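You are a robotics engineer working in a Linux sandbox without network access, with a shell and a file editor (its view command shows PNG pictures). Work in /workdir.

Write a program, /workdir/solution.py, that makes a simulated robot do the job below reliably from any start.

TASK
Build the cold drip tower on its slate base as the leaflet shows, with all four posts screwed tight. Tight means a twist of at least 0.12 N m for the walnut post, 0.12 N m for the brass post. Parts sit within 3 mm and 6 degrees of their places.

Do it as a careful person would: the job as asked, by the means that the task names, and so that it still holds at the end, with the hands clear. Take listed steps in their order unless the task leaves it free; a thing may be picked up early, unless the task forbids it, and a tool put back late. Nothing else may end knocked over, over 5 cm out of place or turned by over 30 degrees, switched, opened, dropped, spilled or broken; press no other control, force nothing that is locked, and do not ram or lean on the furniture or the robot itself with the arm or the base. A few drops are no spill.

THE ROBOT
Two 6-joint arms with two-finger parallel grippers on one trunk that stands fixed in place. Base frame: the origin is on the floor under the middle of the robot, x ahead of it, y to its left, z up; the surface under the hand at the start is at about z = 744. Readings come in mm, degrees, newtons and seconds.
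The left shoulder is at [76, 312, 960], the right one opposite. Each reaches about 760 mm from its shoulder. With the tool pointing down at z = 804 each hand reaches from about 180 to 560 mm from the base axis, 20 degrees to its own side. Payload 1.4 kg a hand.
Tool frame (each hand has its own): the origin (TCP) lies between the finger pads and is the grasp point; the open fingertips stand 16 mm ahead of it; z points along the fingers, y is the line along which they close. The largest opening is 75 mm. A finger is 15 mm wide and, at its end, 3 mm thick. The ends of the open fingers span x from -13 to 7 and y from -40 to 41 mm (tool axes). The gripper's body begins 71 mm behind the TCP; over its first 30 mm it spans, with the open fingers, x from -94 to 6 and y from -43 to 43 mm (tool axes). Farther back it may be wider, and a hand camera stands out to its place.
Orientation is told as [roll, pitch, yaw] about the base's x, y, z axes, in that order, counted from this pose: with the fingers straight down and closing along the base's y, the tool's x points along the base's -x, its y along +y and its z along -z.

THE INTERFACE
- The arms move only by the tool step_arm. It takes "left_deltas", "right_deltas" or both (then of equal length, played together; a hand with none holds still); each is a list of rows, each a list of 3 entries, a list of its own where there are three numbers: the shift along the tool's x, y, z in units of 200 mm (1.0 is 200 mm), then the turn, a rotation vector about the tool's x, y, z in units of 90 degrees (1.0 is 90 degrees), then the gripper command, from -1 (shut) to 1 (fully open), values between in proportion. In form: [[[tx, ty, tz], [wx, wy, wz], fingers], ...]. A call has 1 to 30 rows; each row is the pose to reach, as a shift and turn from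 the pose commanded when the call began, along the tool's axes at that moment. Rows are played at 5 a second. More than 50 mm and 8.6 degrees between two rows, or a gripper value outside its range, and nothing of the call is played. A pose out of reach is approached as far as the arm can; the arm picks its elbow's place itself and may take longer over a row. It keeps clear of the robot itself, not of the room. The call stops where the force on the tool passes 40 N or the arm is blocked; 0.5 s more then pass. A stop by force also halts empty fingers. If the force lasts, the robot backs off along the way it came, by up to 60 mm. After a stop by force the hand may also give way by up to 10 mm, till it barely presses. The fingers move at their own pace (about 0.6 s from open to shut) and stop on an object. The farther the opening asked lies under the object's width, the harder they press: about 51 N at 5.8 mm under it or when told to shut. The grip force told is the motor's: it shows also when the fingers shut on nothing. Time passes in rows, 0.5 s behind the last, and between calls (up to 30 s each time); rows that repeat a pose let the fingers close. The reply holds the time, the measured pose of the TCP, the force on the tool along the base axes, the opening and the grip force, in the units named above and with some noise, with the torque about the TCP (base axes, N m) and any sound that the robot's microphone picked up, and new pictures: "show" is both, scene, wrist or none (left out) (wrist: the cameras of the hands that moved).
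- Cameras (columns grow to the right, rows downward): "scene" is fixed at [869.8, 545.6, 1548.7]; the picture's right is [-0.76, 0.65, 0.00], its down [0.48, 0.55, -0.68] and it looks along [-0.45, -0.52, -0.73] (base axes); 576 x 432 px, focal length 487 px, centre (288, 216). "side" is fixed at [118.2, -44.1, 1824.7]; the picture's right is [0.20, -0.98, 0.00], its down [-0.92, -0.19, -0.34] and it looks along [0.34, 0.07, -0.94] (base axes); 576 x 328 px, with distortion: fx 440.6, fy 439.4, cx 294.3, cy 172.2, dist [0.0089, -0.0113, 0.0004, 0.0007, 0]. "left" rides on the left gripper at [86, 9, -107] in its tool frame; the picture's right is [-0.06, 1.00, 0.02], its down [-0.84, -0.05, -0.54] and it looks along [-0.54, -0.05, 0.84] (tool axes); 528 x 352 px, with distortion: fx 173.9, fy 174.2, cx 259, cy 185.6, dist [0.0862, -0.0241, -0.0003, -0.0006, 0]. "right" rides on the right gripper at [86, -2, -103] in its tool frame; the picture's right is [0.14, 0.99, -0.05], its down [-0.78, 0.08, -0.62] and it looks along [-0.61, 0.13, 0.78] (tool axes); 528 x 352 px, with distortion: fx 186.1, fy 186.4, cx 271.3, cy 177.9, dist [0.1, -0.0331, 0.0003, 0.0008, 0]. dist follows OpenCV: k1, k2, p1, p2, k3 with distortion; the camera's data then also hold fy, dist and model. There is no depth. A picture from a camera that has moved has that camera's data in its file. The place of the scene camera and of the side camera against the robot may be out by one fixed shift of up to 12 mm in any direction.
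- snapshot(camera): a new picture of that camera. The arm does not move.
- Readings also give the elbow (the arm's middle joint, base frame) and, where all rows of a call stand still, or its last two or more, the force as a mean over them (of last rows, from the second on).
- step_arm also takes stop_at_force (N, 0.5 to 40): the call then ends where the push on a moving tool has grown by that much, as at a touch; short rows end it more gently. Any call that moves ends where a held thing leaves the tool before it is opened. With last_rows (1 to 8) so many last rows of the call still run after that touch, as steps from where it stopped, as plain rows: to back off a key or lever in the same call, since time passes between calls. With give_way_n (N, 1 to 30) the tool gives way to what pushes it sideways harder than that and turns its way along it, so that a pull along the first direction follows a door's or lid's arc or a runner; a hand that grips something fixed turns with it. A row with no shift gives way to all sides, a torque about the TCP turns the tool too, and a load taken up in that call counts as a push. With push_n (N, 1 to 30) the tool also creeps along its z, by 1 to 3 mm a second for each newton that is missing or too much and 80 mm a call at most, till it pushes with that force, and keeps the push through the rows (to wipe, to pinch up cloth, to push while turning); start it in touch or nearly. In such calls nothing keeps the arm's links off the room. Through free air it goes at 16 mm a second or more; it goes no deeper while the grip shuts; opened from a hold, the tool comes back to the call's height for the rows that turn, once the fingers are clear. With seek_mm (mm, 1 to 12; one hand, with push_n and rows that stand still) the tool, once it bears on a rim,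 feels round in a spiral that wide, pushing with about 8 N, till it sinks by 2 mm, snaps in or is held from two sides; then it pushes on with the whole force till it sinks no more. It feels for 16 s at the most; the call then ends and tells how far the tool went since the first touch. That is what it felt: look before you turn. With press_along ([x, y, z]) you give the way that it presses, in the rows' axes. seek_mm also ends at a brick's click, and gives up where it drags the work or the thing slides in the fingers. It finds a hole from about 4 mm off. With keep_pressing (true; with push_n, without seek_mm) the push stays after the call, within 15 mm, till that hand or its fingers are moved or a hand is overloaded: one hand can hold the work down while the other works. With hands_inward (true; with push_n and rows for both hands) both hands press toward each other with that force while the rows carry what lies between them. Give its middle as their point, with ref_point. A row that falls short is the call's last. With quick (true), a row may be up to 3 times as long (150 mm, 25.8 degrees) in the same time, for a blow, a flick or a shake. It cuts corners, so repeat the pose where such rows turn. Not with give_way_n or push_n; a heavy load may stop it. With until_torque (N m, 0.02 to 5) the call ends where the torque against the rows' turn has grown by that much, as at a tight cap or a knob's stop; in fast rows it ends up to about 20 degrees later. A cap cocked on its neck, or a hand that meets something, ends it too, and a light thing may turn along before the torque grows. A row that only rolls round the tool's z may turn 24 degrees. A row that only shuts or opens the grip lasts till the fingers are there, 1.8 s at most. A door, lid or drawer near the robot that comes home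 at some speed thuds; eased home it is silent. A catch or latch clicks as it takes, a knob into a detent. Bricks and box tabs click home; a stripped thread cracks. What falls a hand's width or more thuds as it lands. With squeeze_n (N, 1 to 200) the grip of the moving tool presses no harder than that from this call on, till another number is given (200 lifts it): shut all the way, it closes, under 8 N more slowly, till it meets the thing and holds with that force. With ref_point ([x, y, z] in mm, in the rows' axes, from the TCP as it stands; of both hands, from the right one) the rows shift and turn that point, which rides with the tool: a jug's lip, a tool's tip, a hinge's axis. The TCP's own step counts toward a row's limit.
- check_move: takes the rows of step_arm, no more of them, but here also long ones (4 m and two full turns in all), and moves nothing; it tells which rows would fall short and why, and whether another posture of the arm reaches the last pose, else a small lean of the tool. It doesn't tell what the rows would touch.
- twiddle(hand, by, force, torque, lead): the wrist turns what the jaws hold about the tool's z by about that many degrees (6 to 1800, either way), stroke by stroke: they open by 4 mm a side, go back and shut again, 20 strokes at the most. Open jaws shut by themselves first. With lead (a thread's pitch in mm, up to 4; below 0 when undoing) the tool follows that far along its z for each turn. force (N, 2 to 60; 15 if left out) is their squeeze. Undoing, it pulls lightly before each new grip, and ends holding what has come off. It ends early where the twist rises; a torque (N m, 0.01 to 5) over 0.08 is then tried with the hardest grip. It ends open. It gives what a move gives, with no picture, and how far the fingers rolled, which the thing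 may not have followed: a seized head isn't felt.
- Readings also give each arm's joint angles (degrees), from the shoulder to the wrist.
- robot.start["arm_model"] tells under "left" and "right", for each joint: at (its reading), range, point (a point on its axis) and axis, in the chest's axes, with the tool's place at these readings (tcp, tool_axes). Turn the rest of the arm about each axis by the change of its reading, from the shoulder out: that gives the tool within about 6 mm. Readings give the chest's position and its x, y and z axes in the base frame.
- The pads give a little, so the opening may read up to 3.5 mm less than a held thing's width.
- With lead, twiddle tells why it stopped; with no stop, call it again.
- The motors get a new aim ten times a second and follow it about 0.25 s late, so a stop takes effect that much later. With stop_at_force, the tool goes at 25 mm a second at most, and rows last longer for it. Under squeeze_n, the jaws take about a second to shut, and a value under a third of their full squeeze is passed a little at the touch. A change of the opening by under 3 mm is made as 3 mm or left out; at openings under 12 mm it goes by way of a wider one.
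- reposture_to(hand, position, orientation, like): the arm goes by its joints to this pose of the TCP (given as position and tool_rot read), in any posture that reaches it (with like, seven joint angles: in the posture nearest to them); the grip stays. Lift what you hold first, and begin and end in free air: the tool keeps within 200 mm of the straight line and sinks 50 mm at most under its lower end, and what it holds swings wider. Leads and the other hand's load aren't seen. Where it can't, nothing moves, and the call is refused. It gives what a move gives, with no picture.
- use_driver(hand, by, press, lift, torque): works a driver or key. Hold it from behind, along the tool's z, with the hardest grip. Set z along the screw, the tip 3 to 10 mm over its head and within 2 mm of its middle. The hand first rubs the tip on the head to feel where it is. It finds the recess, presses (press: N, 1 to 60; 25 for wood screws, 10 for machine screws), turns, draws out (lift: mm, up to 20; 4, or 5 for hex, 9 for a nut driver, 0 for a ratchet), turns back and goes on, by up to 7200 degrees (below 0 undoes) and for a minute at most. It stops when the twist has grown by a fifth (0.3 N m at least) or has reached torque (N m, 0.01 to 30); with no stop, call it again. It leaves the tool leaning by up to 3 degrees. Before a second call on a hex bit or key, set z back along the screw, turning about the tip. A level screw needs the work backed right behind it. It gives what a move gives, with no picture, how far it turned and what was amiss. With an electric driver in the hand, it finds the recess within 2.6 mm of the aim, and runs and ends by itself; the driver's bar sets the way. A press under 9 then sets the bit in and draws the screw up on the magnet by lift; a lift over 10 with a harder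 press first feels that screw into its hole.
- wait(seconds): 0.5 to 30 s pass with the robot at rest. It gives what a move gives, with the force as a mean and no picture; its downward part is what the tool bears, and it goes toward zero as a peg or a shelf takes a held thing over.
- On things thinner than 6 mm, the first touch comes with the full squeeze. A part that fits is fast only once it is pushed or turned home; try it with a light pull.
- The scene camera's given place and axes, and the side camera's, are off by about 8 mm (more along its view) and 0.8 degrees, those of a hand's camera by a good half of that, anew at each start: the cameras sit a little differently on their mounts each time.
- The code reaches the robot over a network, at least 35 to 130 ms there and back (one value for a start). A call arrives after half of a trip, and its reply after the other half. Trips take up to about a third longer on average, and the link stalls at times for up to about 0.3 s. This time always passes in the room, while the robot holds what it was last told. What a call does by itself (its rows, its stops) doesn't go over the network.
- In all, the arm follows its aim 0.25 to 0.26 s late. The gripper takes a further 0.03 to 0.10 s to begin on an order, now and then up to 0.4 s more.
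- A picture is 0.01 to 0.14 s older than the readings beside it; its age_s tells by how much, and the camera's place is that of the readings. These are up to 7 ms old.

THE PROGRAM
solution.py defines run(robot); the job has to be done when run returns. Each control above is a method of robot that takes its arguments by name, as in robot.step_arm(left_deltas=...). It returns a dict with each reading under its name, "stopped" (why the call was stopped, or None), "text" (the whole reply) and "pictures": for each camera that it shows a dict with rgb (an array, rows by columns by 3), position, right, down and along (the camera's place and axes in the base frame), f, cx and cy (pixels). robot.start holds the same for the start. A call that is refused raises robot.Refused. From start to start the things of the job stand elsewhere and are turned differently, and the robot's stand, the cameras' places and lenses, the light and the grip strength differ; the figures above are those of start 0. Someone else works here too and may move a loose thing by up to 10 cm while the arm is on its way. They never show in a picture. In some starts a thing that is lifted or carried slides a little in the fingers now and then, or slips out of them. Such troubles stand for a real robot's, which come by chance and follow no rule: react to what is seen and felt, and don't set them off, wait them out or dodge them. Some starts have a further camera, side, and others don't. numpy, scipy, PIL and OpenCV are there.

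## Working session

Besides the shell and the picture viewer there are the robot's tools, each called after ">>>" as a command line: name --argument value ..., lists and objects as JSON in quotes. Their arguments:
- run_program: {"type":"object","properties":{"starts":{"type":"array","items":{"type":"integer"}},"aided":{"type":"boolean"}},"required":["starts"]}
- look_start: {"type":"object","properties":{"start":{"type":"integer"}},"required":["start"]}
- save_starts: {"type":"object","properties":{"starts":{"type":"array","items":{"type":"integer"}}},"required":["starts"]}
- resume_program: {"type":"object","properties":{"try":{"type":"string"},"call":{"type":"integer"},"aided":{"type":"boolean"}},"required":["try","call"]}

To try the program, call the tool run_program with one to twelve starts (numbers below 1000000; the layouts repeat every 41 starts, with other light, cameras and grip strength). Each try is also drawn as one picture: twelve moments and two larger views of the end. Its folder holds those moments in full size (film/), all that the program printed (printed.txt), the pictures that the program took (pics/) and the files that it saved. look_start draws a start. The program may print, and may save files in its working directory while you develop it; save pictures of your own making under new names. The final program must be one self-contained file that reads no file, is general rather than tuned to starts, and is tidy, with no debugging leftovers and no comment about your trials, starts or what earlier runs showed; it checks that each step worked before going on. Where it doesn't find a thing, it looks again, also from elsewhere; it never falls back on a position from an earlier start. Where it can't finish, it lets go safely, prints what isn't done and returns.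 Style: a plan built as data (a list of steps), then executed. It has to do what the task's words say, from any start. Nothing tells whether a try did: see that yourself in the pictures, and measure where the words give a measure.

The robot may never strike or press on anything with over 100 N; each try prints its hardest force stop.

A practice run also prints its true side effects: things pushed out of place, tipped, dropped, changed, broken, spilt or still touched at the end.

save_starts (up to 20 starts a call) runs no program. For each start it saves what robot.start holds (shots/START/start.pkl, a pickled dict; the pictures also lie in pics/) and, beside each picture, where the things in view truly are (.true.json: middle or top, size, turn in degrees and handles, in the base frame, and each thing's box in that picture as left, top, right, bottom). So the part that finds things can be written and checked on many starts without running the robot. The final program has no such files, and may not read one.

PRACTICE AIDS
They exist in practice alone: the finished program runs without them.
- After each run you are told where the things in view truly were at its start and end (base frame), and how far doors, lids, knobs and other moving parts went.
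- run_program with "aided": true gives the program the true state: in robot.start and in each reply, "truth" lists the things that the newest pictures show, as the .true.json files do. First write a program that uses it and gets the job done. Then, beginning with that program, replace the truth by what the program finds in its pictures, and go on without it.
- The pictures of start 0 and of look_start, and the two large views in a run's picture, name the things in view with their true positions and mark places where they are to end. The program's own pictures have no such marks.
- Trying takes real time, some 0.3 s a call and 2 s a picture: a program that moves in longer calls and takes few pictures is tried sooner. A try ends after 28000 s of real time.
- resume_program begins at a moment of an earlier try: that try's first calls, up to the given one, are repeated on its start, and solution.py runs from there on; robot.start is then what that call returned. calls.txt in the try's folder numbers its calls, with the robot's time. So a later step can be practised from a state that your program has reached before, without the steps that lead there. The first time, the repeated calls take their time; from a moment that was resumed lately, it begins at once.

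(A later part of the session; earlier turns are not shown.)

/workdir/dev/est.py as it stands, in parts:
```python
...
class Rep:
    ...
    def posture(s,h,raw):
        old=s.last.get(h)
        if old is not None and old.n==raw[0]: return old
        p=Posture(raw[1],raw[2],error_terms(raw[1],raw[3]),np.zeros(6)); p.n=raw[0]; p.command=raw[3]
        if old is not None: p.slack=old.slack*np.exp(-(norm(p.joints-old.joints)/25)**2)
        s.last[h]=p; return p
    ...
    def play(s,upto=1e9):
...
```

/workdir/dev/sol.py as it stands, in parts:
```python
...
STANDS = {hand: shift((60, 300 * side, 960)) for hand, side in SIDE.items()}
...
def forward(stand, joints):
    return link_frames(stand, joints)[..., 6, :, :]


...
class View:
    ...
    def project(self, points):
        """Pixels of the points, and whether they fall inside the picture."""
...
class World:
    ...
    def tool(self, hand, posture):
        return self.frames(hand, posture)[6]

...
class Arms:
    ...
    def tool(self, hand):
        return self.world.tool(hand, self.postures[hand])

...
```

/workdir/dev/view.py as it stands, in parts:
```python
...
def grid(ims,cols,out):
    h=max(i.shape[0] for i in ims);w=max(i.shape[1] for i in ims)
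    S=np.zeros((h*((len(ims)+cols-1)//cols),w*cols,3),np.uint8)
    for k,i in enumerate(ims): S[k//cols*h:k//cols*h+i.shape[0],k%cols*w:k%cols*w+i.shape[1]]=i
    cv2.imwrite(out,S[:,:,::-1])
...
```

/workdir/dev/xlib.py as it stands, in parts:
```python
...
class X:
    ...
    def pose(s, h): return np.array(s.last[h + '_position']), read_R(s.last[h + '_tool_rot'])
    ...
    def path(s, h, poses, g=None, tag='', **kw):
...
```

```bash
cd /workdir && cat dev/dlib.py dev/evt.py dev/est.py dev/rec.py dev/lg.sh dev/build.py dev/sub.py dev/calls.py dev/tr.py dev/mont.py dev/fake.py; ls runs
```

```text
import pickle, time, traceback, os, glob
np.set_printoptions(precision=2, suppress=True, linewidth=200)
class Tap:
    def __init__(s, robot):
        s.r = robot; s.start = robot.start; s.Refused = robot.Refused; s.n = 0; s.log = []; s.t = robot.start['time']; s.truth = robot.start.get('truth')
    def __getattr__(s, name):
        f = getattr(s.r, name)
        def call(**kw):
            o = f(**kw); s.n += 1; s.t = o.get('time', s.t); s.truth = o.get('truth') or s.truth
            s.log.append((name, kw, {k: v for k, v in o.items() if k != 'pictures'})); return o
        return call
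SHAPES = {s.name: s for s in list(globals().values()) if isinstance(s, Shape)}
class Pk(pickle.Pickler):
    def persistent_id(s, o):
        if isinstance(o, Shape): return 'S' + o.name
        if isinstance(o, Tap): return 'T'
        if isinstance(o, type) and o.__module__ == Shape.__module__ and globals().get(o.__name__) is o: return 'C' + o.__name__
class Un(pickle.Unpickler):
    def persistent_load(s, k): return SHAPES[k[1:]] if k[0] == 'S' else globals()[k[1:]] if k[0] == 'C' else TAP
TAP = None
def dump(o, name):
    with open(name, 'wb') as f: Pk(f).dump(o)
def undump(name): return Un(open(name, 'rb')).load()
def say(*a): print(f'[{TAP.n} {TAP.t:.0f}s]', *[round(float(x), 3) if isinstance(x, (float, np.floating)) else x for x in a], file=open('say.txt', 'a'), flush=True)
def overlay(S, name):
    views = list({id(s.view): s.view for l in S.values() for s in l}.values())
    for v in views:
        im = cv2.resize(v.rgb, None, fx=3, fy=3, interpolation=cv2.INTER_CUBIC)
        for l in S.values():
            for s in l:
                if s.view is v:
                    for p, q in zip(s.pixels + s.normals * s.moved[:, None], s._matches(s.moved, .8).max(1)):
                        cv2.circle(im, tuple(np.rint((p + .5) * 3 - .5).astype(int).tolist()), 1, (0, 255, 0) if q > .3 else (255, 0, 255), -1)
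        cv2.imwrite(f'{name}{v.hand[0]}.jpg', im[::-1, ::-1, ::-1], [1, 80])
LAST = {}
def nm(t): return t.shape.name.replace(' ', '_')
def hook(owner, name, after=None, before=None):
    old = globals()[name] if owner is None else getattr(owner, name)
    def new(*a, **k):
        memo = before(*a, **k) if before else None
        r = old(*a, **k)
        if after: after(r, memo, *a, **k)
        return r
    if owner is None: globals()[name] = new
    else: setattr(owner, name, new)
hook(None, 'shown_shares', before=lambda S: LAST.update(S=S))
def _obs(r, m, W, hands, wanted):
    overlay(LAST['S'], f'o{TAP.n:04d}')
    say(' obs', ''.join(h[0] for h in hands), ' '.join(f'{nm(t)}={r.get(t, -1):.2f}' for t in wanted), '|', ' '.join(f'{nm(t)}={v:.2f}' for t, v in r.items() if t not in wanted), 'upd', twist_between(m, wanted[0].pose).round(1), 's', W.world.scale)
hook(Watcher, 'observe', _obs, lambda W, hands, wanted: wanted[0].pose)
def _mis(r, m, b, t, seat):
    R = b.world.goal(seat); p = inverse(R) @ b.world.pose_of(t, b.arms.postures); key = (TAP.n, round(r[0], 2))
    if r[0] < 30 and LAST.get('m') != key: say('  MISFIT', nm(t), 'held' if t.holder else 'free', rotated(R, p[:3, 3]).round(1), 'askew', round(r[2], 1), 'entry', round(seat.entry, 1))
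    LAST['m'] = key
hook(Builder, 'misfit', _mis)
hook(Arms, 'settle', lambda r, m, A, h, pose, learning=0: say(' settle', h[0], twist_between(pose, A.tool(h)).round(1), 'miss', r, 'droop', m), lambda A, h, *a, **k: A.droops[h])
hook(Arms, 'lower', lambda r, m, A, h, pose, depth, c=0: say(' lower', h[0], depth, c, twist_between(raised(pose, -depth), A.tool(h)).round(1), A.postures[h].opening))
hook(Arms, 'grip', lambda r, m, A, h, o, **k: say(' grip', h[0], o, k, '->', r, A.reply[h + '_finger_force']) if o == 0 else 0)
hook(Arms, 'follow', lambda r, m, A, h, poses: say(' follow', h[0], len(poses), twist_between(poses[-1], A.tool(h)).round(1), 'tz', A.reply[h + '_torque'][2]))
hook(Arms, 'travel', lambda r, m, A, h, c: say(' travel', h[0], len(c), A.tool(h)[:3, 3].round(), twist_between(forward(A.world.stands[h], c[-1]), A.tool(h)).round(1)))
hook(Planner, 'grasp', lambda g, m, P, t, seat, sp: say(' plan', nm(t), P.world.pose_of(t)[:3, 3].round(), 'lean', round(lean(P.world.pose_of(t))), g.hand, 'tilt', round(heading(-g.way[0][2, [2, 0]])), 'grip', GRIPS[t.shape].index(g.grip), 'merit', round(g.merit, 1), 'RELAY' * (g.seat is not seat)))
hook(Planner, 'sweep', lambda r, m, *a: say(' sweep', r[0], len(r[1]) * 8 - 8, 180 - lean(r[1][0])))
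hook(Watcher, 'seek', lambda r, m, W, sh, where=None: say('SEEK', [s.name for s in sh], where, '->', [(nm(t), t.pose[:3, 3].round(), round(lean(t.pose))) for t in W.world.things if t not in m]), lambda W, *a: list(W.world.things))
hook(Builder, 'recover', before=lambda b, f: say('FAILED', f[-1], 'in', '>'.join(x.name for x in traceback.extract_tb(f[-1].__traceback__) if x.name != 'new')))
hook(Builder, 'carry_out', lambda r, m, b, s: say('DONE', s.name, round(TAP.t - m), 's'), lambda b, s: (checkpoint(b, s), say('STEP', s.name), TAP.t)[2])
def key_of(o): return '_'.join(str(round(x / 4)) for x in o['left_position'] + o['right_position'])
def checkpoint(b, step):
    b.next = PLAN.index(step); dump(b, f'c{TAP.n:04d}.pkl'); o = b.arms.reply
    print(TAP.n, TAP.t, *o['left_position'], *o['right_position'], file=open('index.txt', 'a'))
def boot(robot):
    global TAP
    TAP = Tap(robot); o = robot.start
    if o['time'] > 1:
        for f in sorted(glob.glob('/workdir/runs/*/index.txt'))[::-1]:
            for row in np.loadtxt(f, ndmin=2):
                if abs(row[1] - o['time']) < 35 and norm(row[2:] - (o['left_position'] + o['right_position'])) < 2:
                    TAP.n = int(row[0]); say('resumed', f); return undump(f'{f[:-9]}c{TAP.n:04d}.pkl')
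    b = Builder(TAP); b.begin(); b.next = 0; say('scale', b.world.scale, len(b.world.things)); return b
def main(b):
    try:
        for step in PLAN[b.next:LIMIT]: b.carry_out(step)
    except Failed as f: print('STOPPED', step.name, f); say('STOPPED', f)
    b.finish()
LIMIT = 99
def run(robot):
    t0 = time.time()
    try: main(boot(robot))
    except Exception: traceback.print_exc(limit=-3, file=__import__('sys').stdout); say('CRASH', traceback.format_exc())
    say('END real', round(time.time() - t0), 'cpu', round(time.process_time())); pickle.dump(TAP.log, open('calls.pkl', 'wb'))
EV = []; DEPTH = [0]
def tid(t): return t and t.slot.start
def top(owner, name, make):
    old = globals()[name] if owner is None else getattr(owner, name)
    def new(*a, **k):
        DEPTH[0] += 1
        try: r = old(*a, **k)
        finally: DEPTH[0] -= 1
        if not DEPTH[0]: EV.append((name, TAP.n, make(r, *a, **k)))
        return r
    if owner is None: globals()[name] = new
    else: setattr(owner, name, new)
hook(None, 'posture_of', lambda r, m, h, o, c, *a: setattr(r, 'raw', (TAP.n if TAP else 0, r.joints, r.opening, c)))
hook(Arms, 'look', lambda v, m, *a: setattr(v, 'raw', (v.hand, sum(n == 'snapshot' for n, _, _ in TAP.log) - 1, {h: p.raw for h, p in v.postures.items()})))
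def _things(w): return [(tid(t), t.shape.name, t.pose, t.holder, tid(t.parent), t.seat is not None) for t in w.things]
top(None, 'survey', lambda r, w, V, sh: ([v.raw for v in V], _things(w)))
top(None, 'track', lambda r, w, V, th, wanted, least: ([v.raw for v in V], [tid(t) for t in th], [tid(t) for t in wanted], least, {tid(t): s for t, s in r.items()}, _things(w), TAP.truth))
top(None, 'find_parts', lambda r, f, sh, where=None: ([v.raw for v in f.views], [s.name for s in sh], where, _things(f.world)))
top(None, 'find_base_again', lambda r, f: ([v.raw for v in f.views],))
top(World, 'reset', lambda r, w, t, pose, spread, axes=np.eye(4), holder=None, parent=None: (tid(t), pose, spread, axes, holder, tid(parent)))
top(World, 'loosen', lambda r, w, slot, spread, axes=np.eye(4): (slot.start, spread, axes))
"""replay a run's estimator events with the present code"""
from ck import *
import json,copy as _c
cv2.setNumThreads(1)
TN={'slate base':'slate tower base','seat ring':'black seat ring','amber glass':'amber grounds glass','blue glass':'blue water glass'}
class Rep:
    def __init__(s,run,fresh=False):
        s.dir=glob.glob(f'/workdir/runs/{run}*')[0]; s.ev=pickle.load(open(s.dir+'/events.pkl','rb')); s.fresh=fresh
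        s.P=sorted([f for f in glob.glob(s.dir+'/pics/*.png') if not os.path.basename(f).startswith('000_')],key=lambda f:int(os.path.basename(f).split('_')[0]))
        s.start=pickle.load(open(s.dir+'/start.pkl','rb')); s.w=World(s.start); s.last={}; s.T={}
    def posture(s,h,raw):
        old=s.last.get(h)
        if old is not None and old.n==raw[0]: return old
        p=Posture(raw[1],raw[2],error_terms(raw[1],raw[3]),np.zeros(6)); p.n=raw[0]; p.command=raw[3]
        if old is not None: p.slack=old.slack*np.exp(-(norm(p.joints-old.joints)/25)**2)
        s.last[h]=p; return p
    def view(s,raw):
        f=s.P[raw[1]]; v=View(raw[0],dict(json.load(open(f[:-3]+'json')),rgb=cv2.imread(f)[:,:,::-1].copy()),{h:s.posture(h,r) for h,r in raw[2].items()}); s.w.aim(v); return v
    def sync(s,old):
        w=s.w; B=w.base.pose@inverse([p for i,n,p,*_ in old if n=='slate base'][0])
        for i,n,p,holder,parent,seat in old:
            if i not in s.T:
                c=[t for t in w.things if t.shape.name==n and t not in s.T.values() and norm((t.pose-B@p)[:3,3])<15]
                s.T[i]=c[0] if c else w.add(SHAPES[n],B@p,(1,1,1,1,1,1))
            s.T[i].seat=seat or None
        w.things=[s.T[i] for i,*_ in old]
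    def play(s,upto=1e9):
        for name,n,a in s.ev:
            w=s.w
            if n>upto: return
            if name=='survey':
                f=s.dir+'/survey.pkl'
                if s.fresh or not os.path.exists(f):
                    s.V=[s.view(r) for r in a[0]]; survey(w,s.V,[p.shape for p in PLAN]); dump(w,f)
                else: s.w=w=undump(f)
                w.covariance*=4
                if w.base.pose[0,0]<0: w.base.pose=w.base.pose@turn(EZ,180)
            elif name=='track':
                s.sync(a[5]); V=[s.view(r) for r in a[0]]; wanted=[s.T[i] for i in a[2]]
                s.before=[t.pose for t in wanted]; s.args=(w,V,[s.T[i] for i in a[1]],wanted,a[3])
                if n==upto: return
                r=track(*s.args); yield n,V,wanted,r,{s.T[i]:v for i,v in a[4].items()},a[6]
            elif name=='reset' and a[0] in s.T: w.reset(s.T[a[0]],*a[1:5],parent=s.T.get(a[5]))
            elif name=='loosen' and a[0] in s.T: w.loosen(s.T[a[0]].slot,*a[1:])
            elif name=='find_base_again': find_base_again(Finder(w,[s.view(r) for r in a[0]]))
    def err(s,t,V,truth):
        w=s.w; g=lambda t:placed(w.pose_of(t,V[0].postures),EZ*t.shape.height*w.scale/2)
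        b=[x['centre'] for x in truth or [] if x['name']==TN['slate base']]
        if not b: return None
        e=[g(t)-g(w.base)-np.subtract(x['centre'],b[0]) for x in truth if x['name']==TN.get(t.shape.name,t.shape.name)]
        e=min(e,key=norm,default=None); return e if e is not None and norm(e)<25 else None
def per_view(V,wanted):
    return ' '.join(nm(t)[:9]+'='+'/'.join(''.join(f'{x.support:.2f}'[1:] for x in LAST['S'].get(t,[]) if x.view is v) or '-' for v in V) for t in wanted)
exec(os.environ.get('X',''))
if __name__=='__main__':
    R=Rep(sys.argv[1],'fresh' in sys.argv); lo,hi=int(sys.argv[2]),int(sys.argv[3]); os.makedirs('/workdir/runs/off',exist_ok=True)
    for n,V,wanted,r,old,truth in R.play(hi+.5):
        if n>=lo:
            e=R.err(wanted[0],V,truth); overlay(LAST['S'],f'/workdir/runs/off/o{n:04d}')
            print(n,''.join(v.hand[0] for v in V),per_view(V,wanted+[R.w.base]*(R.w.base not in wanted)),'' if e is None else e.round(1),*[v.posture.slack.round(1) for v in V if 'slack' in sys.argv])
"""replay a run with its own code and record the estimator's events -> RUN/events.pkl"""
import os; os.environ['OMP_NUM_THREADS']=os.environ['OPENBLAS_NUM_THREADS']='1'
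import sys,glob,json,pickle,re,cv2
run_dir=glob.glob(f'/workdir/runs/{sys.argv[1]}*')[0]
exec(open(run_dir+'/code.py').read())
if 'EV' not in globals(): exec(open('/workdir/dev/evt.py').read())
L=pickle.load(open(run_dir+'/calls.pkl','rb')); P=sorted([f for f in glob.glob(run_dir+'/pics/*.png') if not os.path.basename(f).startswith('000_')],key=lambda f:int(os.path.basename(f).split('_')[0]))
def pic(f): return dict(json.load(open(f[:-3]+'json')),rgb=cv2.imread(f)[:,:,::-1].copy(),file=f)
class Replay:
    Refused=RuntimeError
    def __init__(s): s.n=0; s.start=pickle.load(open(run_dir+'/start.pkl','rb'))
    def nxt(s,name):
        assert L[s.n][0]==name,('diverged',s.n); s.n+=1; return dict(L[s.n-1][2])
    def step_arm(s,**kw): return s.nxt('step_arm')
    def check_move(s,**kw): return s.nxt('check_move')
    def snapshot(s,camera):
        k=sum(n=='snapshot' for n,_,_ in L[:s.n]); o=s.nxt('snapshot'); assert camera in P[k],('diverged',s.n); o['pictures']={camera:pic(P[k])}; return o
os.system('rm -rf /tmp/rec%s; mkdir /tmp/rec%s'%(sys.argv[1],sys.argv[1])); os.chdir('/tmp/rec'+sys.argv[1])
overlay=lambda *a:0; checkpoint=lambda *a:0; cv2.setNumThreads(1)
_boot=boot
def boot(r):
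    a=_boot(r); b=undump(run_dir+'/c0054.pkl'); EV[-1][2][1][:]=_things(b.world)
    for h in SIDE: b.arms.postures[h].raw=a.arms.postures[h].raw
    return b
run(Replay()); pickle.dump(EV,open(run_dir+'/events.pkl','wb')); print(len(EV),TAP.n)
#!/bin/bash
# lg.sh RUN from to [pattern]
awk -F'[][ ]' -v a=$2 -v b=$3 '$2>=a && $2<=b' /workdir/runs/$1*/say.txt | sed -e 's/ miss \[.*//' -e 's/|.*upd/ upd/' -e 's/ s [01]\.[0-9]*$//' -e 's/  */ /g' -e 's/ entry.*//' -e 's/^\[\([0-9]*\) [0-9]*s\]/\1/' | grep -E "${4:-.}" | cut -c1-170
import sys,glob
s='\n\n'.join(open(f).read().rstrip('\n')+'\n' for f in sorted(glob.glob('/workdir/src/*.py')))
open('/workdir/dev/sol.py','w').write(s)
open('/workdir/solution.py','w').write(s+''.join('\n\n'+open(f).read() for f in sys.argv[1:]))
def sub(f,a,b,n=1):
    import glob
    f=glob.glob(f'/workdir/src/{f}_*.py')[0] if len(f)==1 else f
    s=open(f).read(); assert s.count(a)>=1,(f,a); assert n==0 or s.count(a)==1,('many',a); open(f,'w').write(s.replace(a,b))
def between(f,a,b,new):
    import glob
    f=glob.glob(f'/workdir/src/{f}_*.py')[0] if len(f)==1 else f
    s=open(f).read(); i=s.index(a); j=s.index(b,i) if b else len(s); open(f,'w').write(s[:i]+new+s[j:])
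from off import *
def track(run):
    L=pickle.load(open(f'/workdir/runs/{run}/calls.pkl','rb')); return L
if __name__=='__main__':
    L=track(sys.argv[1]); prev=None
    for i,(n,kw,o) in enumerate(L):
        if n=='step_arm':
            k=[k for k in kw if 'deltas' in k][0]; h=k[:-7]
            extra=[l for l in o['text'].split('\n') if not l.startswith(('left_','right_','time','chest','left joints allow','right joints allow'))]
            if extra or str(i+1) in sys.argv[2:]: print(i+1,h,len(kw[k]),o['time'],o['stopped'],extra,o[h+'_position'],read_joints(h,o),o[h+'_ft_force'])
"""tr.py RUN name calls... : true centre of a thing relative to the base's foot centre"""
import sys,glob,pickle,numpy as np
L=pickle.load(open(glob.glob(f'/workdir/runs/{sys.argv[1]}*')[0]+'/calls.pkl','rb')); T={}
for i,(n,kw,o) in enumerate(L):
    now={}
    for x in o.get('truth') or []: now.setdefault(x['name'],[]).append(x)
    T.update(now)
    if str(i+1) in sys.argv[3:]:
        b=T['slate tower base'][0]
        print(i+1,*[f"{k[-9:]}{'' if k in now else '(old)'} {np.subtract(x['centre'],b['centre'])[:2].astype(int).tolist()} z{[int(z-b['foot_top_z'][0]) for z in x['foot_top_z']]} t{x['tilt']}" for k in T if any(s in k for s in sys.argv[2].split(',')) for x in T[k]])
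import sys,cv2,glob,numpy as np
from view import grid
run=glob.glob(f'/workdir/runs/{sys.argv[1]}*')[0]; sc=float(sys.argv[2]); ims=[]
for a in sys.argv[4:]:
    n,*c=a.split(':'); f=sorted(glob.glob(f'{run}/o{int(n.strip("lr")):04d}{n.lstrip("0123456789")}*'))[0]; im=cv2.imread(f)[:,:,::-1]
    if c: c=[int(x) for x in c[0].split(',')]; im=im[c[1]:c[3],c[0]:c[2]]
    im=cv2.resize(im,None,fx=sc,fy=sc,interpolation=cv2.INTER_AREA); cv2.putText(im,f[-9:-4],(3,14),0,.5,(255,255,0)); ims.append(im)
grid(ims,int(sys.argv[3]),'/workdir/tmp/a.png')
"""dry run: ideal arms, no vision"""
import os; os.environ['OMP_NUM_THREADS']=os.environ['OPENBLAS_NUM_THREADS']='1'
import sys; sys.path.insert(0,'/workdir'); sys.path.insert(0,'/workdir/dev')
os.system('rm -rf /tmp/fake; mkdir /tmp/fake'); os.chdir('/tmp/fake')
import solution as S; sys.modules['sol']=S
from solution import *
from view import load
d=sys.argv[1] if len(sys.argv)>1 else '010_start43'
class Fake:
    Refused=RuntimeError; width=0
    def __init__(s): s.start=load(d)[0]['o']; s.o=dict(s.start); s.T={h:forward(STANDS[h],read_joints(h,s.start)) for h in SIDE}
    def step_arm(s,**kw):
        for h in SIDE:
            if h+'_deltas' in kw:
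                r=kw[h+'_deltas']; P=np.array([np.eye(4)]+[twisted(np.eye(4),np.r_[np.array(a)*200,np.array(b)*90]) for a,b,c in r]); assert row_sizes(P).max()<1
                s.T[h]=T=s.T[h]@P[-1]; q=backward(STANDS[h],T)+DROOP; T=forward(STANDS[h],q); k=SIDE[h]; shut=r[-1][2]==-1
                s.o.update({h+'_position':list(T[:3,3]),h+'_tool_rot':Rotation.from_matrix((T@turn(EY,180))[:3,:3]).as_euler('xyz',degrees=True),h+'_joint angles':[-k*q[0],q[1],0,q[2]+90,q[3],k*q[4]+90,-k*q[5]],h+'_gripper_width':s.width if shut else (r[-1][2]+1)*37.5,'stopped':None,'time':s.o['time']+len(r)/5+.6,h+'_torque':[0,0,shut*np.random.rand()]})
        return dict(s.o)
    def snapshot(s,camera): return {'pictures':s.start['pictures']}
def fsurvey(w,v,sh):
    w2=pickle.load(open(f'/workdir/tmp/f{d}.pkl','rb'))[0]; w.__dict__.update(w2.__dict__); w.bare=w.top; w.pegs=[]
    for t in w.things: t.shape=SHAPES[t.shape.name]
S.survey=fsurvey; S.track=lambda w,v,th,*a:dict.fromkeys(th,.9); S.overlay=lambda *a:0; S.LAST['S']=0; S.LIMIT=99; S.checkpoint=lambda *a:0
f=Fake(); hook(Builder,'pick',before=lambda b,g:setattr(f,'width',g.grip.width*b.world.scale))
Builder.is_seated=lambda b,t,s,p=0:b.misfit(t,s)[0]<3
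S.run(f)
004_start82
005_start1
005_start14
005_start4
006_start1
007_start1
008_start1
009_start82
010_start41
010_start43
010_start47
010_start49
010_start52
010_start56
010_start58
010_start69
010_start72
010_start74
010_start76
010_start81
011_start43
011_start47
011_start81
012_start81
013_start81
014_start81
015_start81
016_start43
016_start52
016_start69
016_start81
off
```

```bash
cd /workdir && python3 dev/calls.py 016_start43 | head -40; tail -30 runs/016_start43/say.txt | cut -c1-220
```

```text
71 right 24 148.2 None ["right hand out of reach, approached as far as the arm can: row 22 (row 22: the arm would meet the robot's body; short by 4.0 mm and 5.0 degrees)"] [216.2, -223.7, 835.3] [24.5  -2.69 52.2  39.23  0.4   4.6 ] [5.1, 0.2, 0.5]
72 right 13 149.4 None ["right hand out of reach, approached as far as the arm can: row 3 (row 3: the arm would meet the robot's body; short by 6.0 mm and 2.0 degrees)"] [213.9, -221.7, 833.9] [25.09 -2.2  52.2  39.28  0.36  6.09] [3.9, 1.3, -0.9]
73 right 13 150.6 None ["right hand out of reach, approached as far as the arm can: row 3 (row 3: the arm would meet the robot's body; short by 6.0 mm and 2.0 degrees)"] [214.4, -221.4, 834.6] [24.99 -2.41 52.21 39.24  0.39  6.39] [3.5, 2.3, -0.6]
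74 right 13 151.8 None ["right hand out of reach, approached as far as the arm can: row 3 (row 3: the arm would meet the robot's body; short by 6.0 mm and 2.0 degrees)"] [213.6, -221.1, 833.7] [25.19 -2.1  52.18 39.28  0.36  6.59] [3.6, 1.7, -0.5]
75 right 13 152.9 None ["right hand out of reach, approached as far as the arm can: row 3 (row 3: the arm would meet the robot's body; short by 5.0 mm and 2.0 degrees)"] [214.2, -221.3, 834.2] [25.09 -2.38 52.24 39.21  0.29  6.6 ] [3.7, 1.4, 0.4]
76 right 13 154.1 None ["right hand out of reach, approached as far as the arm can: row 3 (row 3: the arm would meet the robot's body; short by 6.0 mm and 2.0 degrees)"] [212.6, -221.4, 833.9] [25.29 -2.38 52.4  39.31  0.31  6.59] [2.9, 1.5, 0.2]
77 right 13 155.3 None ["right hand out of reach, approached as far as the arm can: row 3 (row 3: the arm would meet the robot's body; short by 6.0 mm and 2.0 degrees)"] [213.7, -221.2, 834.9] [25.13 -2.79 52.42 39.23  0.3   6.62] [2.2, 1.8, 0.1]
78 right 13 156.5 None ["right hand out of reach, approached as far as the arm can: row 3 (row 3: the arm would meet the robot's body; short by 6.0 mm and 2.0 degrees)"] [212.3, -222.1, 833.0] [25.11 -2.07 52.4  39.3   0.29  6.6 ] [2.9, 2.4, -0.5]
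79 right 13 157.6 None ["right hand out of reach, approached as far as the arm can: row 3 (row 3: the arm would meet the robot's body; short by 6.0 mm and 2.0 degrees)"] [213.2, -221.1, 834.7] [25.3  -2.71 52.43 39.24  0.24  6.8 ] [3.6, 1.9, -0.5]
80 right 13 158.8 None ["right hand out of reach, approached as far as the arm can: row 3 (row 3: the arm would meet the robot's body; short by 5.0 mm and 2.0 degrees)"] [212.8, -221.5, 833.9] [25.38 -2.49 52.43 39.28  0.09  6.89] [2.4, 1.5, -0.9]
[54 71s] STEP cork coaster
[54 71s]  plan cork_coaster [ 221. -211.  756.] lean 0 right tilt 0 grip 0 merit -22.5 
[55 107s]  travel r 1 [ 264. -185.  857.] [ 0.5 -2.1  0.1 -0.8 -0.3 -0.3]
[56 107s]  obs r cork_coaster=0.79 | board=0.95 glass_server=0.85 upd [ 0.2 -0.8  0.6  0.2  0.2 -0.2] s 0.956
[56 107s]  plan cork_coaster [ 222. -212.  757.] lean 0 right tilt 0 grip 0 merit -22.4 
[58 115s]  travel r 2 [ 222. -213.  831.] [ 0.7 -0.9  0.4  0.5 -0.2  0.2]
[59 115s]  obs r cork_coaster=0.50 | board=0.69 white_filter=0.51 drip_spreader=0.69 glass_server=0.99 upd [ 0.4  0.3  0.1  0.   0.  -0. ] s 0.956
[60 117s]  follow r 6 [-0.  -0.6  1.1  0.2 -0.1  0.2] tz 0.05
[61 120s]  settle r [ 0.7  0.3  1.1 -0.  -0.4 -0.1] miss [ 0.05 -0.42  0.05 -0.04 -0.1   0.13] droop [0.   0.42 0.   0.25 0.   0.  ]
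[62 120s]  obs r cork_coaster=0.22 | board=0.52 white_filter=0.04 drip_spreader=0.76 glass_server=0.99 upd [-0.2 -0.2 -0.   0.  -0.  -0. ] s 0.956
[62 120s] FAILED the cork coaster is not seen where it should be in carry_out>bring>pick>expect
[62 120s]  plan cork_coaster [ 222. -212.  757.] lean 0 right tilt 6 grip 0 merit -19.9 
[63 127s]  travel r 2 [ 238. -166.  849.] [ 2.2 -2.5 -2.3 -0.8 -0.2 -0. ]
[64 127s]  obs r cork_coaster=0.77 | board=0.98 glass_server=0.87 upd [-0.   0.1  0.2  0.1  0.  -0.2] s 0.956
[64 127s]  plan cork_coaster [ 222. -212.  757.] lean 0 right tilt 0 grip 0 merit -20.5 
[66 135s]  travel r 2 [ 222. -213.  831.] [-0.3 -0.7 -0.2  0.1  0.3  0.3]
[67 135s]  obs r cork_coaster=0.46 | board=0.71 white_filter=0.55 drip_spreader=0.70 glass_server=0.99 upd [ 0.   0.1 -0.   0.   0.  -0. ] s 0.957
[67 135s] FAILED the cork coaster is not seen where it should be in carry_out>bring>pick>expect
[67 135s]  plan cork_coaster [ 222. -212.  757.] lean 0 right tilt 0 grip 0 merit -17.0 
[68 141s]  travel r 2 [ 272. -163.  851.] [-0.7 -2.8 -1.4 -0.8  0.4 -0.4]
[69 141s]  obs r cork_coaster=0.78 | board=0.97 glass_server=0.73 upd [ 0.9 -0.1  0.1  0.1 -0.  -0.2] s 0.956
[69 141s]  plan cork_coaster [ 223. -212.  757.] lean 0 right tilt 6 grip 0 merit -17.9 
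[71 148s] FAILED the right arm was stopped: out of reach in carry_out>bring>pick>go>travel>move
[72 149s] FAILED the right arm was stopped: out of reach in carry_out>recover>withdraw>resume>_shake>move
[73 151s] FAILED the right arm was stopped: out of reach in carry_out>recover>withdraw>resume>_shake>move
[74 152s] FAILED the right arm was stopped: out of reach in carry_out>recover>withdraw>resume>_shake>move
[75 153s] FAILED the right arm was stopped: out of reach in carry_out>recover>withdraw>resume>_shake>move
[76 154s] FAILED the right arm was stopped: out of reach in carry_out>recover>withdraw>resume>_shake>move
[77 155s] STOPPED the right arm was stopped: out of reach
[80 159s] END real 206 cpu 51
```

```bash
cd /workdir/dev && python3 mont.py 016_start43 0.5 2 56r 59r 62r 67r
```

```text
(no output)
```

View /workdir/tmp/a.png

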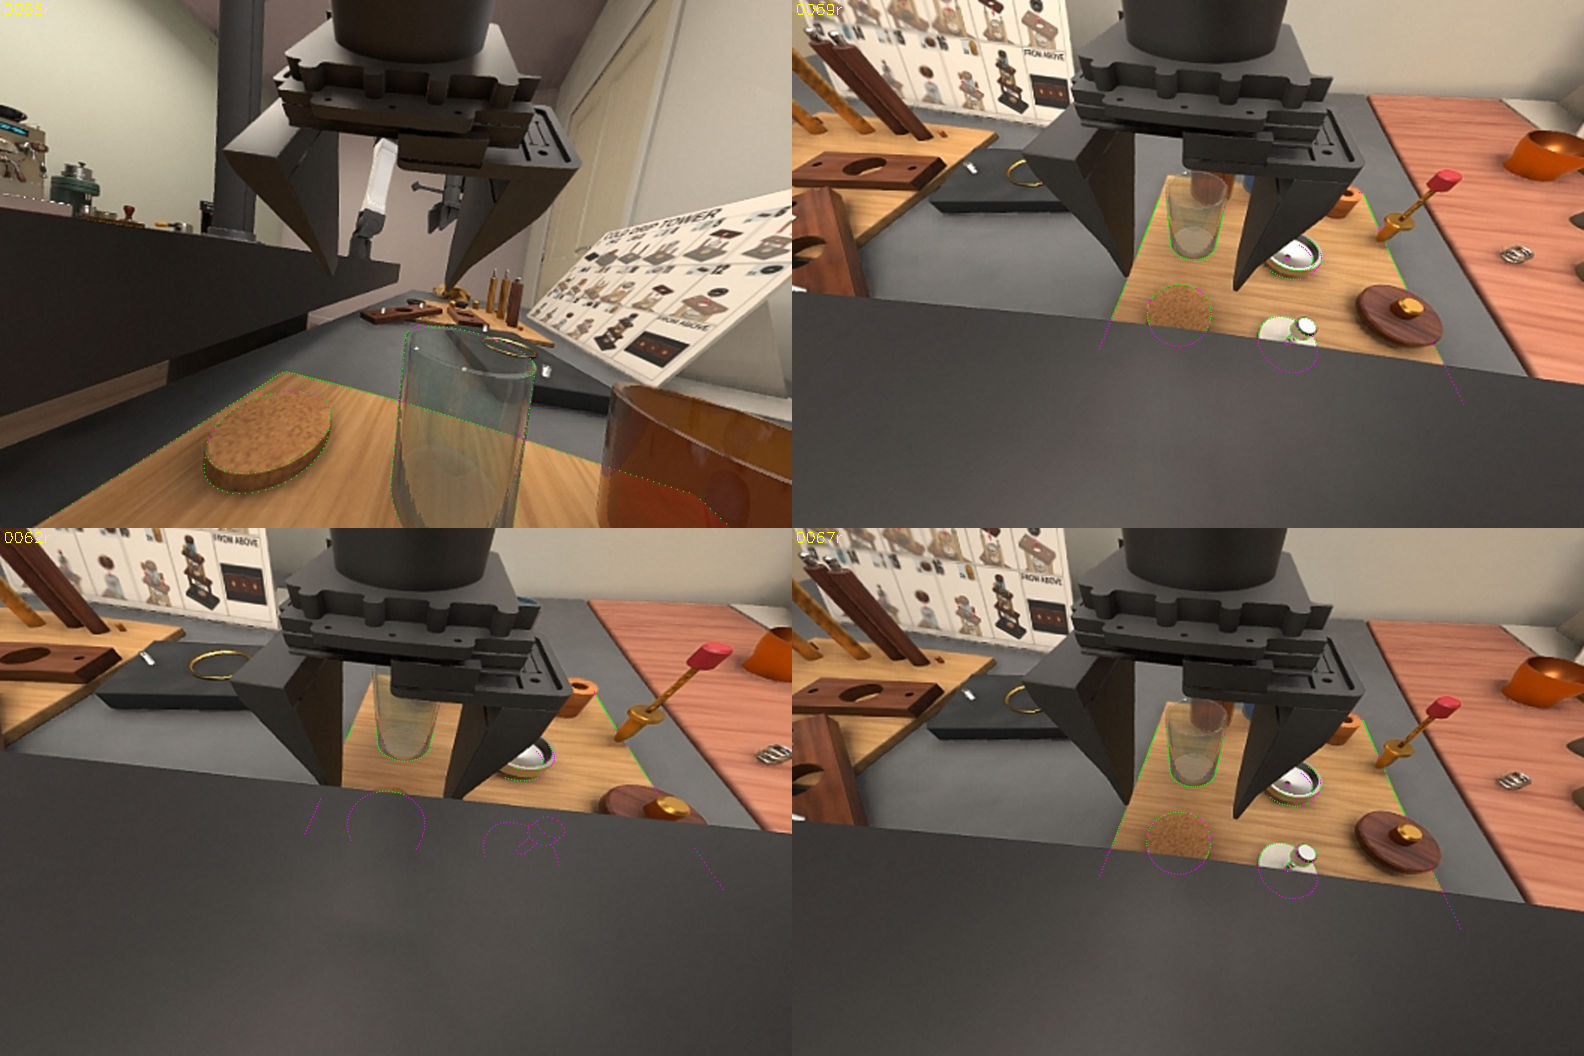

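```bash
cd /workdir && ls runs/016_start43 | head -30; ls runs/016_start52 | grep -v '^o0\|^c0'; cat dev/ck.py; cat dev/view.py; ls shots | head -50
```

```text
c0054.pkl
calls.pkl
calls.txt
code.py
film
film.png
index.txt
o0056r.jpg
o0059r.jpg
o0062r.jpg
o0064r.jpg
o0067r.jpg
o0069r.jpg
pics
printed.txt
say.txt
solution.py
start.pkl
calls.pkl
calls.txt
code.py
events.pkl
film
film.png
index.txt
pics
printed.txt
say.txt
solution.py
start.pkl
import sys,os; os.environ['OMP_NUM_THREADS']=os.environ['OPENBLAS_NUM_THREADS']='1'
sys.path.insert(0,'/workdir/dev')
exec(open('/workdir/dev/sol.py').read()); exec(open('/workdir/dev/dlib.py').read())
from view import grid
import sys,pickle,numpy as np,cv2
def load(run):
    import glob
    f=(glob.glob(f'/workdir/runs/{run}/log.pkl')+glob.glob(f'/workdir/runs/{run}*/log.pkl'))[0]
    return pickle.load(open(f,'rb'))
def pics(log):
    return [dict(p,cam=c,st=e['st'],tag=e['tag'],truth=e['o'].get('truth'),cmd=e['cmd']) for e in log for c,p in (e['o'].get('pictures') or {}).items()]
def grid(ims,cols,out):
    h=max(i.shape[0] for i in ims);w=max(i.shape[1] for i in ims)
    S=np.zeros((h*((len(ims)+cols-1)//cols),w*cols,3),np.uint8)
    for k,i in enumerate(ims): S[k//cols*h:k//cols*h+i.shape[0],k%cols*w:k%cols*w+i.shape[1]]=i
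    cv2.imwrite(out,S[:,:,::-1])
if __name__=='__main__':
    P=pics(load(sys.argv[1])); sc=float(sys.argv[2]); cols=int(sys.argv[3]); crop=[int(v) for v in sys.argv[4].split(',')] if ',' in sys.argv[4] else None
    ims=[]
    for k in sys.argv[5:]:
        p=P[int(k)];im=p['rgb']
        if p['cam'] in('left','right'): im=im[::-1,::-1]
        if crop: im=im[crop[1]:crop[3],crop[0]:crop[2]]
        im=cv2.resize(np.ascontiguousarray(im),None,fx=sc,fy=sc,interpolation=cv2.INTER_CUBIC)
        cv2.putText(im,f"{k} {p['tag']}",(3,14),0,0.5,(255,255,0)); ims.append(im)
    grid(ims,cols,'/workdir/tmp/a.png')
0
1
10
11
12
123
13
14
15
16
17
18
19
2
20
21
22
23
24
25
26
27
28
29
3
30
31
32
33
34
35
36
37
38
39
4
40
41
42
43
44
45
5
52
6
69
7
8
81
82
```

```bash
cd /workdir/dev && (time python3 rec.py 016_start43) 2>&1 | tail -5; cd /workdir; python3 - <<'E'
import cv2,sys
sys.path.insert(0,'dev')
from view import grid
ims=[]
for s in (0,43):
    for c in ('scene','side'):
        im=cv2.imread(f'shots/{s}/pics/000_{c}.png')
        if im is not None: ims.append(cv2.resize(im[:,:,::-1],None,fx=1.35,fy=1.35))
grid(ims,2,'tmp/a.png')
E
```

```text
13 80

real	0m45.670s
user	0m42.683s
sys	0m2.888s
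```

View /workdir/tmp/a.png

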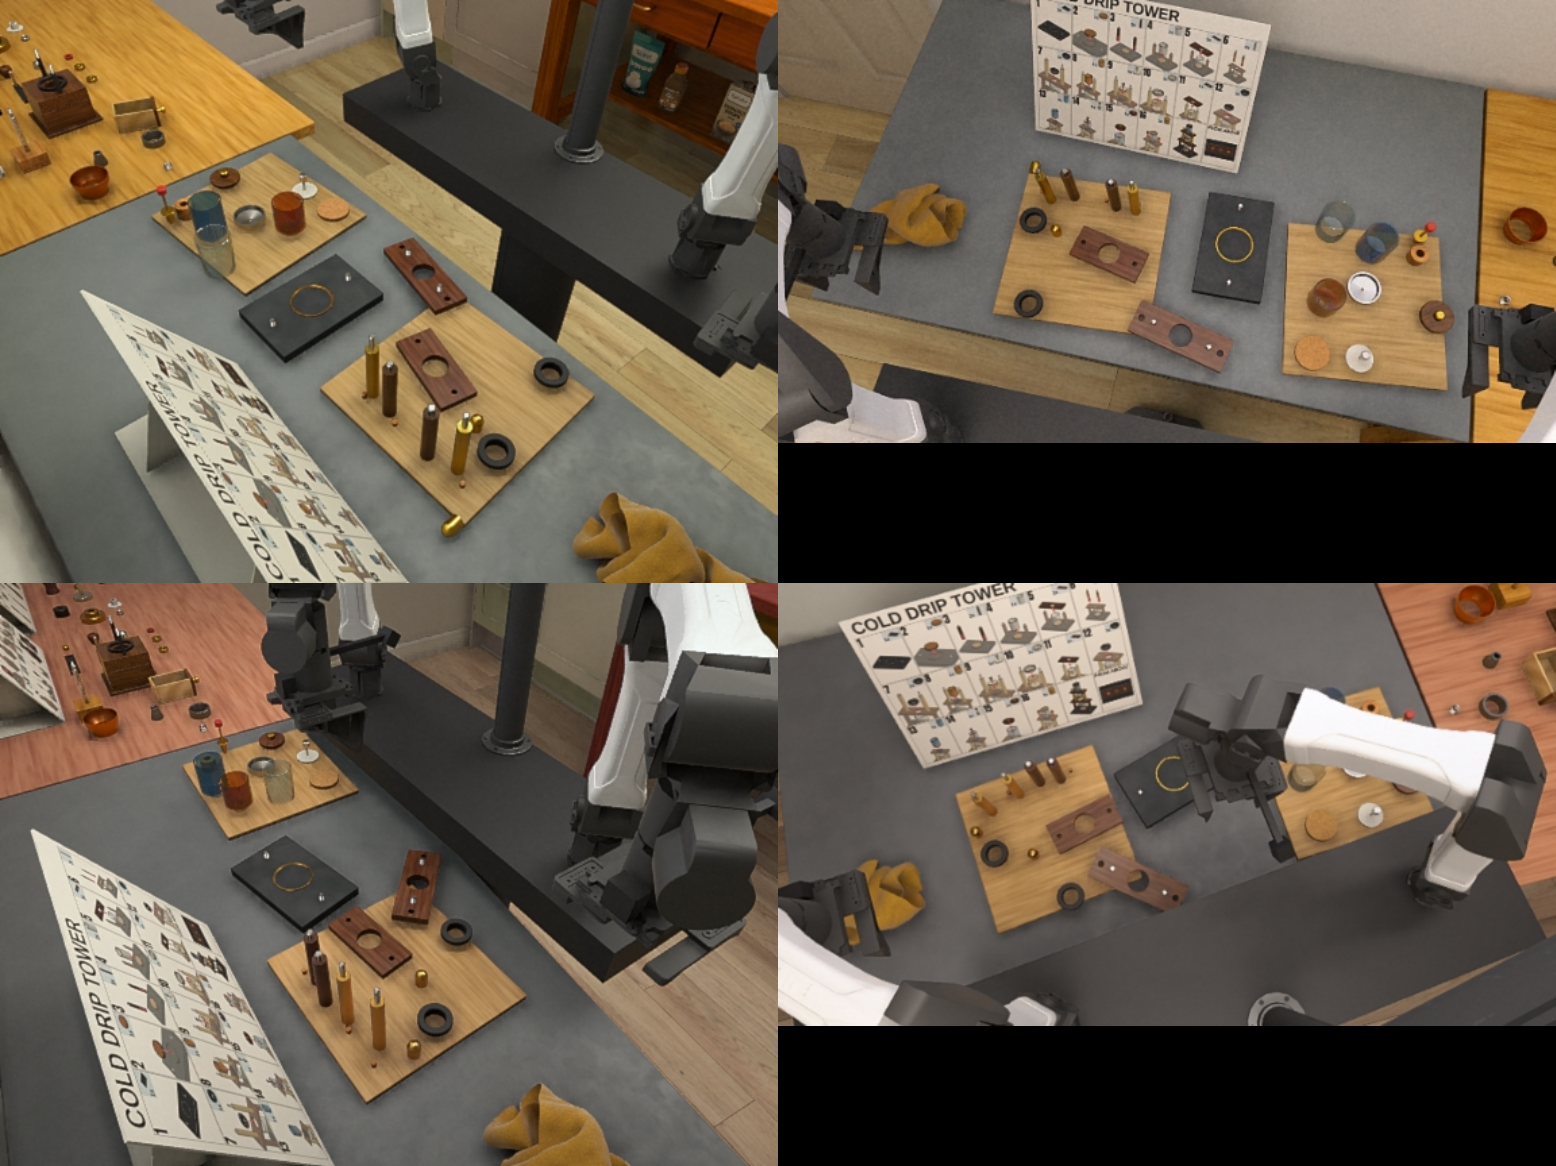

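```bash
cd /workdir/dev && python3 build.py dlib.py && cat > t19.py <<'E'
from est import *
R=Rep('016_start43'); VV=[]
for n,V,wanted,r,old,truth in R.play(): VV+=V; print(n,V[0].eye, R.w.tool('right',V[0].posture)[:3,3], forward(STANDS['right'],V[0].posture.joints)[:3,3], R.w.base.pose[:3,3],[x['centre'] for x in truth if 'slate' in x['name']])
print(R.w.stands)
ims=[]
for v in VV[:4]:
    im=cv2.resize(v.rgb,None,fx=1.5,fy=1.5); im=np.clip(im*1.6,0,255).astype(np.uint8)
    for x,z,c in ((162,850,(255,0,0)),(150,893,(0,255,0)),(150,833,(0,255,255)),(160,893,(255,255,0))):
        p,ok=v.project(np.array([(x,y,z) for y in np.arange(-440,441,4.)]))
        for q in p[ok]: cv2.circle(im,tuple(np.rint(q*1.5).astype(int).tolist()),1,c,-1)
    ims.append(im[::-1,::-1])
grid(ims,2,'/workdir/tmp/a.png')
E
python3 t19.py
```

```text
56 [ 295.56 -319.71  858.49] [ 265.6  -184.88  857.21] [ 261.95 -187.71  853.42] [395.9   -1.26 747.25] [[391.0, -4.0, 760.0]]
59 [ 138.55 -224.88  939.88] [ 222.98 -213.2   831.25] [ 217.69 -227.2   831.42] [395.97  -1.31 747.27] [[391.0, -4.0, 760.0]]
62 [ 136.58 -221.38  901.93] [ 221.15 -211.19  792.69] [ 217.19 -226.27  792.47] [396.02  -1.2  747.25] [[391.0, -4.0, 760.0]]
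64 [ 307.89 -285.14  860.42] [ 238.27 -165.86  848.77] [ 233.58 -171.41  848.32] [396.    -1.2  747.23] [[391.0, -4.0, 760.0]]
67 [ 138.37 -223.99  940.78] [ 222.16 -212.93  830.93] [ 217.27 -227.03  831.47] [396.03  -1.22 747.24] [[391.0, -4.0, 760.0]]
69 [ 325.94 -285.31  888.13] [ 272.55 -162.71  851.06] [ 269.93 -170.6   847.46] [396.    -1.26 747.22] [[391.0, -4.0, 760.0]]
{'left': array([[  1.  ,  -0.  ,  -0.02,  69.82],
       [  0.  ,   1.  ,  -0.  , 299.33],
       [  0.02,   0.  ,   1.  , 953.75],
       [  0.  ,   0.  ,   0.  ,   1.  ]]), 'right': array([[   1.  ,    0.  ,   -0.01,   48.28],
       [  -0.  ,    1.  ,    0.  , -297.97],
       [   0.01,   -0.  ,    1.  ,  962.58],
       [   0.  ,    0.  ,    0.  ,    1.  ]])}
```

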